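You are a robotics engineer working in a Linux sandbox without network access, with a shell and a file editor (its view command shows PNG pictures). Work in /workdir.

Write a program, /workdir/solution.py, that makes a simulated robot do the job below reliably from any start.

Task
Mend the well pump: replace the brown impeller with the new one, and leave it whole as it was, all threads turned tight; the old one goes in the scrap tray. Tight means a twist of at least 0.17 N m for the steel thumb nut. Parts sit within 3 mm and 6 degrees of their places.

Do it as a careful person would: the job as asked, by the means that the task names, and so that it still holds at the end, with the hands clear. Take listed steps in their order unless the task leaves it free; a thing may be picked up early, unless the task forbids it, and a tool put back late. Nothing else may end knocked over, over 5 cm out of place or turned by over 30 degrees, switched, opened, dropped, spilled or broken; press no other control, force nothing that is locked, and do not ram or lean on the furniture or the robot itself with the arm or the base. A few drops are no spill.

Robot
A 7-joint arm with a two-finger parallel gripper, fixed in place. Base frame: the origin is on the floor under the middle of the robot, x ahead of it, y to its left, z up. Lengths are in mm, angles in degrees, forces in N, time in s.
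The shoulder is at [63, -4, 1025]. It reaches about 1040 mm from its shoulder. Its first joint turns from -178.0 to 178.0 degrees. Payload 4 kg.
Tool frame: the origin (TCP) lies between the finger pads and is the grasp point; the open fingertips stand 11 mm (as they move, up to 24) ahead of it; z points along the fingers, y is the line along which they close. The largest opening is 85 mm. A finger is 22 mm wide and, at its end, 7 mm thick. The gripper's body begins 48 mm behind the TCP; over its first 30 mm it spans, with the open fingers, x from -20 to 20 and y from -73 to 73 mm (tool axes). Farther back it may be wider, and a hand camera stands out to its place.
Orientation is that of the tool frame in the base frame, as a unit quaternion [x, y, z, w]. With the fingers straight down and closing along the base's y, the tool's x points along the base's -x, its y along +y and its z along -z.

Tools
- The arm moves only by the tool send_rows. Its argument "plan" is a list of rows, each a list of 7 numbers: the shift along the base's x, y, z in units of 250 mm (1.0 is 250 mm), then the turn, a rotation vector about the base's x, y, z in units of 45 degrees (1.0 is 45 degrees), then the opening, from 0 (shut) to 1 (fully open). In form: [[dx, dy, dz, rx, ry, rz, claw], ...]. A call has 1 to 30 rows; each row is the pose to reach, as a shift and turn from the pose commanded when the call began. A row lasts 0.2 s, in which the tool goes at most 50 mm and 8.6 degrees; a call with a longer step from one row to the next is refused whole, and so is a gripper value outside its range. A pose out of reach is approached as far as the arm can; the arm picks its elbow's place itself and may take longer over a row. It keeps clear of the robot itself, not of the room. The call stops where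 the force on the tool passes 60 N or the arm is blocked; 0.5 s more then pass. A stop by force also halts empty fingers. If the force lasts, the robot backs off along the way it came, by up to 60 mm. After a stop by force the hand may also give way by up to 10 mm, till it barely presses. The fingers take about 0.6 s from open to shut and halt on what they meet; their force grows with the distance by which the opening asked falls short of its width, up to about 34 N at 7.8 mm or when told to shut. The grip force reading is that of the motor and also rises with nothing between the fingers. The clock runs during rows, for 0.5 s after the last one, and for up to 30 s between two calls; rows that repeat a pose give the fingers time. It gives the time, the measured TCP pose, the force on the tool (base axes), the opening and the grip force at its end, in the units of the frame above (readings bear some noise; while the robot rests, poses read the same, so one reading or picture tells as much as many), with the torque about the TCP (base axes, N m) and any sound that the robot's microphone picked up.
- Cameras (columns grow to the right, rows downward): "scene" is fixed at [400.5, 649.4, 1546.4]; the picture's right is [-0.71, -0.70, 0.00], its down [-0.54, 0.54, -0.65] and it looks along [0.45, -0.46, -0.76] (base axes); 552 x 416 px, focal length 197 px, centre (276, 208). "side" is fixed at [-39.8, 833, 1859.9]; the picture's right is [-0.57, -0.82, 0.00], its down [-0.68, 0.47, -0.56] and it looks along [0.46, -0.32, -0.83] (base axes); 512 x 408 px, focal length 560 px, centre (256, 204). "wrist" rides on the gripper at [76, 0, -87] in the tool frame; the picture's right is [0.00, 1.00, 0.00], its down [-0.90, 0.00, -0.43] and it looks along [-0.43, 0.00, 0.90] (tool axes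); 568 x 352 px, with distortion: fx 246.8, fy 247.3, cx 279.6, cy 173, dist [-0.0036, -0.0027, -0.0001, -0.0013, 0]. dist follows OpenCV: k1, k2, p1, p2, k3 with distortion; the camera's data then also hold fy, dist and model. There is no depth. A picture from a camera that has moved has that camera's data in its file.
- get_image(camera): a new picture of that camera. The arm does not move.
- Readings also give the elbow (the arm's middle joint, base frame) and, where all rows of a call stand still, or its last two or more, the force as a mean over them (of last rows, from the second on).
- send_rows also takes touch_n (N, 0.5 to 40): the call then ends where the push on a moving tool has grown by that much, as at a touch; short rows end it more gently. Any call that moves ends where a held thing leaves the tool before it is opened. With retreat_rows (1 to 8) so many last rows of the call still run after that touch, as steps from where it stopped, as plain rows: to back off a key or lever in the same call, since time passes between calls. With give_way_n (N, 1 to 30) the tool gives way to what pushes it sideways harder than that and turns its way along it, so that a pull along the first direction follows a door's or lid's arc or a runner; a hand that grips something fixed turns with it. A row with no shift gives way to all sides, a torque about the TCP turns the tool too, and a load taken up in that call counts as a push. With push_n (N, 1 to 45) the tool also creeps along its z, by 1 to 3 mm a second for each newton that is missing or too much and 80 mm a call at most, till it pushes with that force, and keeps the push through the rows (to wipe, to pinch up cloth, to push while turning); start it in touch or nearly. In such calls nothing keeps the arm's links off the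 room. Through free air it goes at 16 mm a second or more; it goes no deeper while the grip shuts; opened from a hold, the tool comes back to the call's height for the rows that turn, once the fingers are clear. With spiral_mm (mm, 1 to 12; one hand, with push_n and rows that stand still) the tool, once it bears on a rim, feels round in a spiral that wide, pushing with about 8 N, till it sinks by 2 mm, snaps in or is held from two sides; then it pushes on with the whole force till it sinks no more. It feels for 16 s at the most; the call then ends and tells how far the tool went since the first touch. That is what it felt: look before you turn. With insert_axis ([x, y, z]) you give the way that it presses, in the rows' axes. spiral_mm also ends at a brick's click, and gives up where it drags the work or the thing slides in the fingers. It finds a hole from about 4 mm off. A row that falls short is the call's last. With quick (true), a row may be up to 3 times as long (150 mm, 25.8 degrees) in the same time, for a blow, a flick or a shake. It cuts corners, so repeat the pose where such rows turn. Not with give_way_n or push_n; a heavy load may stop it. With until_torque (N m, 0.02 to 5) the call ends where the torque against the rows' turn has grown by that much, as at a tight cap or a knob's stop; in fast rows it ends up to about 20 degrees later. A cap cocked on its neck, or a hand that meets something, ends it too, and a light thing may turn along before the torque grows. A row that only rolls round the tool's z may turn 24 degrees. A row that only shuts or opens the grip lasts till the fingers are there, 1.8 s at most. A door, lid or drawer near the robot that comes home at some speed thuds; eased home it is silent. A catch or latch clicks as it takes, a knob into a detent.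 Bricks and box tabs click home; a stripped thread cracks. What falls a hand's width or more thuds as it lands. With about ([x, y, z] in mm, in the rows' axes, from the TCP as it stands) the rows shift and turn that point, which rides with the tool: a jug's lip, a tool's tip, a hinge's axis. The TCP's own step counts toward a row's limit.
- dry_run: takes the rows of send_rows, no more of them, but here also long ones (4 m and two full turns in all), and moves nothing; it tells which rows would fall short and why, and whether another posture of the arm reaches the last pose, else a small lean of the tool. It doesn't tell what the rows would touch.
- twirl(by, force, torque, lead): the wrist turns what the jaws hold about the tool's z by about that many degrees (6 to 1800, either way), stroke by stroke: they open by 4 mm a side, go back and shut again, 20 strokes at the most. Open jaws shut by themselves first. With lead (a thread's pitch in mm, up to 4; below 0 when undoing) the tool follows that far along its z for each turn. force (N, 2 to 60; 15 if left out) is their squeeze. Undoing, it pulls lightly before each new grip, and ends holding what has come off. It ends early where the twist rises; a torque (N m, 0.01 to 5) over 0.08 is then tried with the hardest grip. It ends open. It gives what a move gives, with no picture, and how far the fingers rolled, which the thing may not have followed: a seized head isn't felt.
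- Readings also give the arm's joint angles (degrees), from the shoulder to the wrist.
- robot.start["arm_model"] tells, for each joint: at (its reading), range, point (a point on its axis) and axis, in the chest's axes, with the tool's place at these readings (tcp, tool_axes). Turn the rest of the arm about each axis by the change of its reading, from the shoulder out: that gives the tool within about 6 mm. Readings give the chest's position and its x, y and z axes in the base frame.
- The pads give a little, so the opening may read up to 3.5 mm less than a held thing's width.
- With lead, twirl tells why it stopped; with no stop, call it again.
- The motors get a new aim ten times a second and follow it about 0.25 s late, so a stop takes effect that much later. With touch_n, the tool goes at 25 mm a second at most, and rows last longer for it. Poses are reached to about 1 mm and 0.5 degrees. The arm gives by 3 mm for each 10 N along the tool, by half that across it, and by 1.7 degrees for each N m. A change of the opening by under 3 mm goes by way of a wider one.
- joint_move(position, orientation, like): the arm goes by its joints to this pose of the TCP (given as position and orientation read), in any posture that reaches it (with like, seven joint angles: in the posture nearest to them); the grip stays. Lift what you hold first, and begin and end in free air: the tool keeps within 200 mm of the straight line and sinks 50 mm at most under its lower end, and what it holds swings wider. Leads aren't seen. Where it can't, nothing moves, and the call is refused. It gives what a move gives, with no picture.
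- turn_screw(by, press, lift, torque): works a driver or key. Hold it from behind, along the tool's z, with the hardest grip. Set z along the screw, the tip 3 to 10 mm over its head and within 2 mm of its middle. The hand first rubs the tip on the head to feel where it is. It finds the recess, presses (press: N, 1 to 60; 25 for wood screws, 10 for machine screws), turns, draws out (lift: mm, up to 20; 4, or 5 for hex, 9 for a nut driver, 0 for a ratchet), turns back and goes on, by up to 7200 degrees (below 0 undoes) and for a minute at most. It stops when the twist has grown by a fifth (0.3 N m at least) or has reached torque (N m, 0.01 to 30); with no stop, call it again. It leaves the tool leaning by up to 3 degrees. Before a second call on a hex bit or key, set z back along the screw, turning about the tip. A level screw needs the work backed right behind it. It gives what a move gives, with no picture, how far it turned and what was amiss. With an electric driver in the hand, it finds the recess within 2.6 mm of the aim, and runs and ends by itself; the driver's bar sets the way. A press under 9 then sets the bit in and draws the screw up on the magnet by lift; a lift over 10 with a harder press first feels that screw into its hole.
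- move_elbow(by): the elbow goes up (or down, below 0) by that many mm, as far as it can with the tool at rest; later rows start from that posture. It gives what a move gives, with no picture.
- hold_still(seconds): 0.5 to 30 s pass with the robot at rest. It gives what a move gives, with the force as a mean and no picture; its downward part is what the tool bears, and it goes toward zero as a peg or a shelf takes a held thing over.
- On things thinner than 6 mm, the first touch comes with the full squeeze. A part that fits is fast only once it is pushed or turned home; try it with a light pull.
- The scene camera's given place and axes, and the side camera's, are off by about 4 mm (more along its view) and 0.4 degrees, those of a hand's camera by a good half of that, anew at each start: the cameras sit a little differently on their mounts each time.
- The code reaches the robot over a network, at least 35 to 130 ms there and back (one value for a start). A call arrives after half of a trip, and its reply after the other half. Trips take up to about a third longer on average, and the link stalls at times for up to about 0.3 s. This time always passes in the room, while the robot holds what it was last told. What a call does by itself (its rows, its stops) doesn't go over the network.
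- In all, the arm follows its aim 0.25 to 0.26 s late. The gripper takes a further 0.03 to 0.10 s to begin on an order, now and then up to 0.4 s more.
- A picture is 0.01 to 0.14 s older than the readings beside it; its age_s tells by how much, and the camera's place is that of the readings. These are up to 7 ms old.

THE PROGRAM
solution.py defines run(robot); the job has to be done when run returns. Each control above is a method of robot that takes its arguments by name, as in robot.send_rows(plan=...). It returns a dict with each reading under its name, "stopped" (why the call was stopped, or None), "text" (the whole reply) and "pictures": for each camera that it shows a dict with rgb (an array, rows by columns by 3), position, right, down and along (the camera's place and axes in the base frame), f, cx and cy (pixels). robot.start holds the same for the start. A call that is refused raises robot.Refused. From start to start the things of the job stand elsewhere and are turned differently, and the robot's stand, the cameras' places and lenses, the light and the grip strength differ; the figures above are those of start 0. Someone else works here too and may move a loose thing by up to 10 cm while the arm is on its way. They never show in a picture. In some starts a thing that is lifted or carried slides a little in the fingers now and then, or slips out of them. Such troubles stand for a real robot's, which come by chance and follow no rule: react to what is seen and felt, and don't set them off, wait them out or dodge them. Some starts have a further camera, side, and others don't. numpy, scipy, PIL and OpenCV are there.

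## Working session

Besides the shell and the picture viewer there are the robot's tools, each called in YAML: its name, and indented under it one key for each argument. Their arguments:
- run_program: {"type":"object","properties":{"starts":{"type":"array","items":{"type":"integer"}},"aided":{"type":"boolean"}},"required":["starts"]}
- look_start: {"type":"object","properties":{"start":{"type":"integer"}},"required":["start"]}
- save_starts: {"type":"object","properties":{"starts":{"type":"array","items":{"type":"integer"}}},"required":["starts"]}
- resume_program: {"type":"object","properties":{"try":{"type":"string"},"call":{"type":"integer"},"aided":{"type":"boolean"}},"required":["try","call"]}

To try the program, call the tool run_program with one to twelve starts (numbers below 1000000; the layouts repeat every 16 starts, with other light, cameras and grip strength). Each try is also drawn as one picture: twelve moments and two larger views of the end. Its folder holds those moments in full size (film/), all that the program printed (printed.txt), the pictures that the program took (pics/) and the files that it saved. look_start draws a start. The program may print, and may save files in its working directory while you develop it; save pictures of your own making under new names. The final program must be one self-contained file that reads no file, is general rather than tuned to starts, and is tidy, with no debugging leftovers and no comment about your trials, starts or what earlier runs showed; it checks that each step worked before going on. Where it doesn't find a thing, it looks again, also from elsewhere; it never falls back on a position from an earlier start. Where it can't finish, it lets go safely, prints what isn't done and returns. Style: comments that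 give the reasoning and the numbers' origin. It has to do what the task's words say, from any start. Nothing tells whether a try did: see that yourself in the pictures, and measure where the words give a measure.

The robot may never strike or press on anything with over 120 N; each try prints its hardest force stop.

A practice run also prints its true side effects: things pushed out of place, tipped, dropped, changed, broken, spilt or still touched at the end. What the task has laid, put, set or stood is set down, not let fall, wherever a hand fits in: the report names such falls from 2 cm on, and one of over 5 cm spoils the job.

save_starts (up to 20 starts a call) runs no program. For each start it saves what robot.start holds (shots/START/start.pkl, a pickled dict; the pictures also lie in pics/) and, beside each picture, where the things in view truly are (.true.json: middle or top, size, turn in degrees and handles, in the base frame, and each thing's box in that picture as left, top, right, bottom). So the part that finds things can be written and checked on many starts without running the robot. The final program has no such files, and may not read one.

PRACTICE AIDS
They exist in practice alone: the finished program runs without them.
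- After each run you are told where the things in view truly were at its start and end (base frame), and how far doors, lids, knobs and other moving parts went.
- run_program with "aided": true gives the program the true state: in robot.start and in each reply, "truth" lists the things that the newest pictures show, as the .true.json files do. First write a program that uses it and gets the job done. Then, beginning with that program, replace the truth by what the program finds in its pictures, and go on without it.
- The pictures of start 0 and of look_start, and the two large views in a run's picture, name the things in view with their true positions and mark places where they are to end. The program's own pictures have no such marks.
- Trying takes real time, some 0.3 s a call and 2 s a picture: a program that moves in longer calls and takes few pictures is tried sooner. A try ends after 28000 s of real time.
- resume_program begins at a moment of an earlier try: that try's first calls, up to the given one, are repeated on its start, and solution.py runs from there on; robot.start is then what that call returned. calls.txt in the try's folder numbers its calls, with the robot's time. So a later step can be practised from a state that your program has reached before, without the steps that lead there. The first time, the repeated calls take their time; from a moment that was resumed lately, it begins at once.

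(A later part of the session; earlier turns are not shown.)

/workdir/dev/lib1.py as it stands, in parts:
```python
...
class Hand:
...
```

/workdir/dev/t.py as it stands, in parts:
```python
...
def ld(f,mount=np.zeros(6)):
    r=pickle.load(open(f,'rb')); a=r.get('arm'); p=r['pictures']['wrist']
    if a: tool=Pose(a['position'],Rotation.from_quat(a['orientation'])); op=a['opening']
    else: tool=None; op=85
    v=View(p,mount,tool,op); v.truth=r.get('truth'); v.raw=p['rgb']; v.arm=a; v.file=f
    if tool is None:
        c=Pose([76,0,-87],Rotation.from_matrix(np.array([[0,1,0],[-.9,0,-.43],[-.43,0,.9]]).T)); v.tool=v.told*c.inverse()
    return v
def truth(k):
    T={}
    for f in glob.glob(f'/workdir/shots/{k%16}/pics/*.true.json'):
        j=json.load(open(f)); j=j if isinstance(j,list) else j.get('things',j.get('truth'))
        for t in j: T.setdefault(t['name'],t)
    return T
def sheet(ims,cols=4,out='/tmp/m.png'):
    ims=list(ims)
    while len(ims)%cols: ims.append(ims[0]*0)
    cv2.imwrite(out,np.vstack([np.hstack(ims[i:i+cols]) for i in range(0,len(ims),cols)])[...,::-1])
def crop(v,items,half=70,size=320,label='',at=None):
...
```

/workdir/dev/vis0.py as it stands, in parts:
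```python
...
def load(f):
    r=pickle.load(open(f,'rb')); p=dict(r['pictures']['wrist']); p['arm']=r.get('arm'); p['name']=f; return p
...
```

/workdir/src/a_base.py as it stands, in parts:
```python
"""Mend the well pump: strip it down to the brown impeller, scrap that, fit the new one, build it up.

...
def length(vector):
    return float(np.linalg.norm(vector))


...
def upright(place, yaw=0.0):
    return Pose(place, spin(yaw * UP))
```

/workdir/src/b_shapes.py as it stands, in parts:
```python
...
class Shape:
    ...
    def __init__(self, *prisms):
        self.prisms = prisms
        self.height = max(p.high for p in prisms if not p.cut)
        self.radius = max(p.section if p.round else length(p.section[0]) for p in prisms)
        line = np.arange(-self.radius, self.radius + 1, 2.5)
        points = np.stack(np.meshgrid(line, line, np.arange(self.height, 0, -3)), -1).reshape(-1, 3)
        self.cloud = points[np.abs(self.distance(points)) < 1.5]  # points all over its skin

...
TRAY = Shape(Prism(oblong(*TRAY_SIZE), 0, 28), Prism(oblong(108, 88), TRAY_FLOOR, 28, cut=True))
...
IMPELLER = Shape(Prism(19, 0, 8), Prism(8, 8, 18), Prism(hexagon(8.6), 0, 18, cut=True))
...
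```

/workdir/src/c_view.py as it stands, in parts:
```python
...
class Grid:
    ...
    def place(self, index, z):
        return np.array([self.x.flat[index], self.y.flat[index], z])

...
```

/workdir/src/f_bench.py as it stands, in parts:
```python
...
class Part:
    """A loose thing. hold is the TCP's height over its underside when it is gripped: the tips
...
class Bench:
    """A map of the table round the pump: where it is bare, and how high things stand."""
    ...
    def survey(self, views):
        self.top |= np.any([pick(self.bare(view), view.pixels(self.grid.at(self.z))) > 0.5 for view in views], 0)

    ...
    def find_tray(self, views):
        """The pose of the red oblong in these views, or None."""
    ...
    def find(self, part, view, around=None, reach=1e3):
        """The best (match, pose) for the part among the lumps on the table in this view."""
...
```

View /tmp/m.png

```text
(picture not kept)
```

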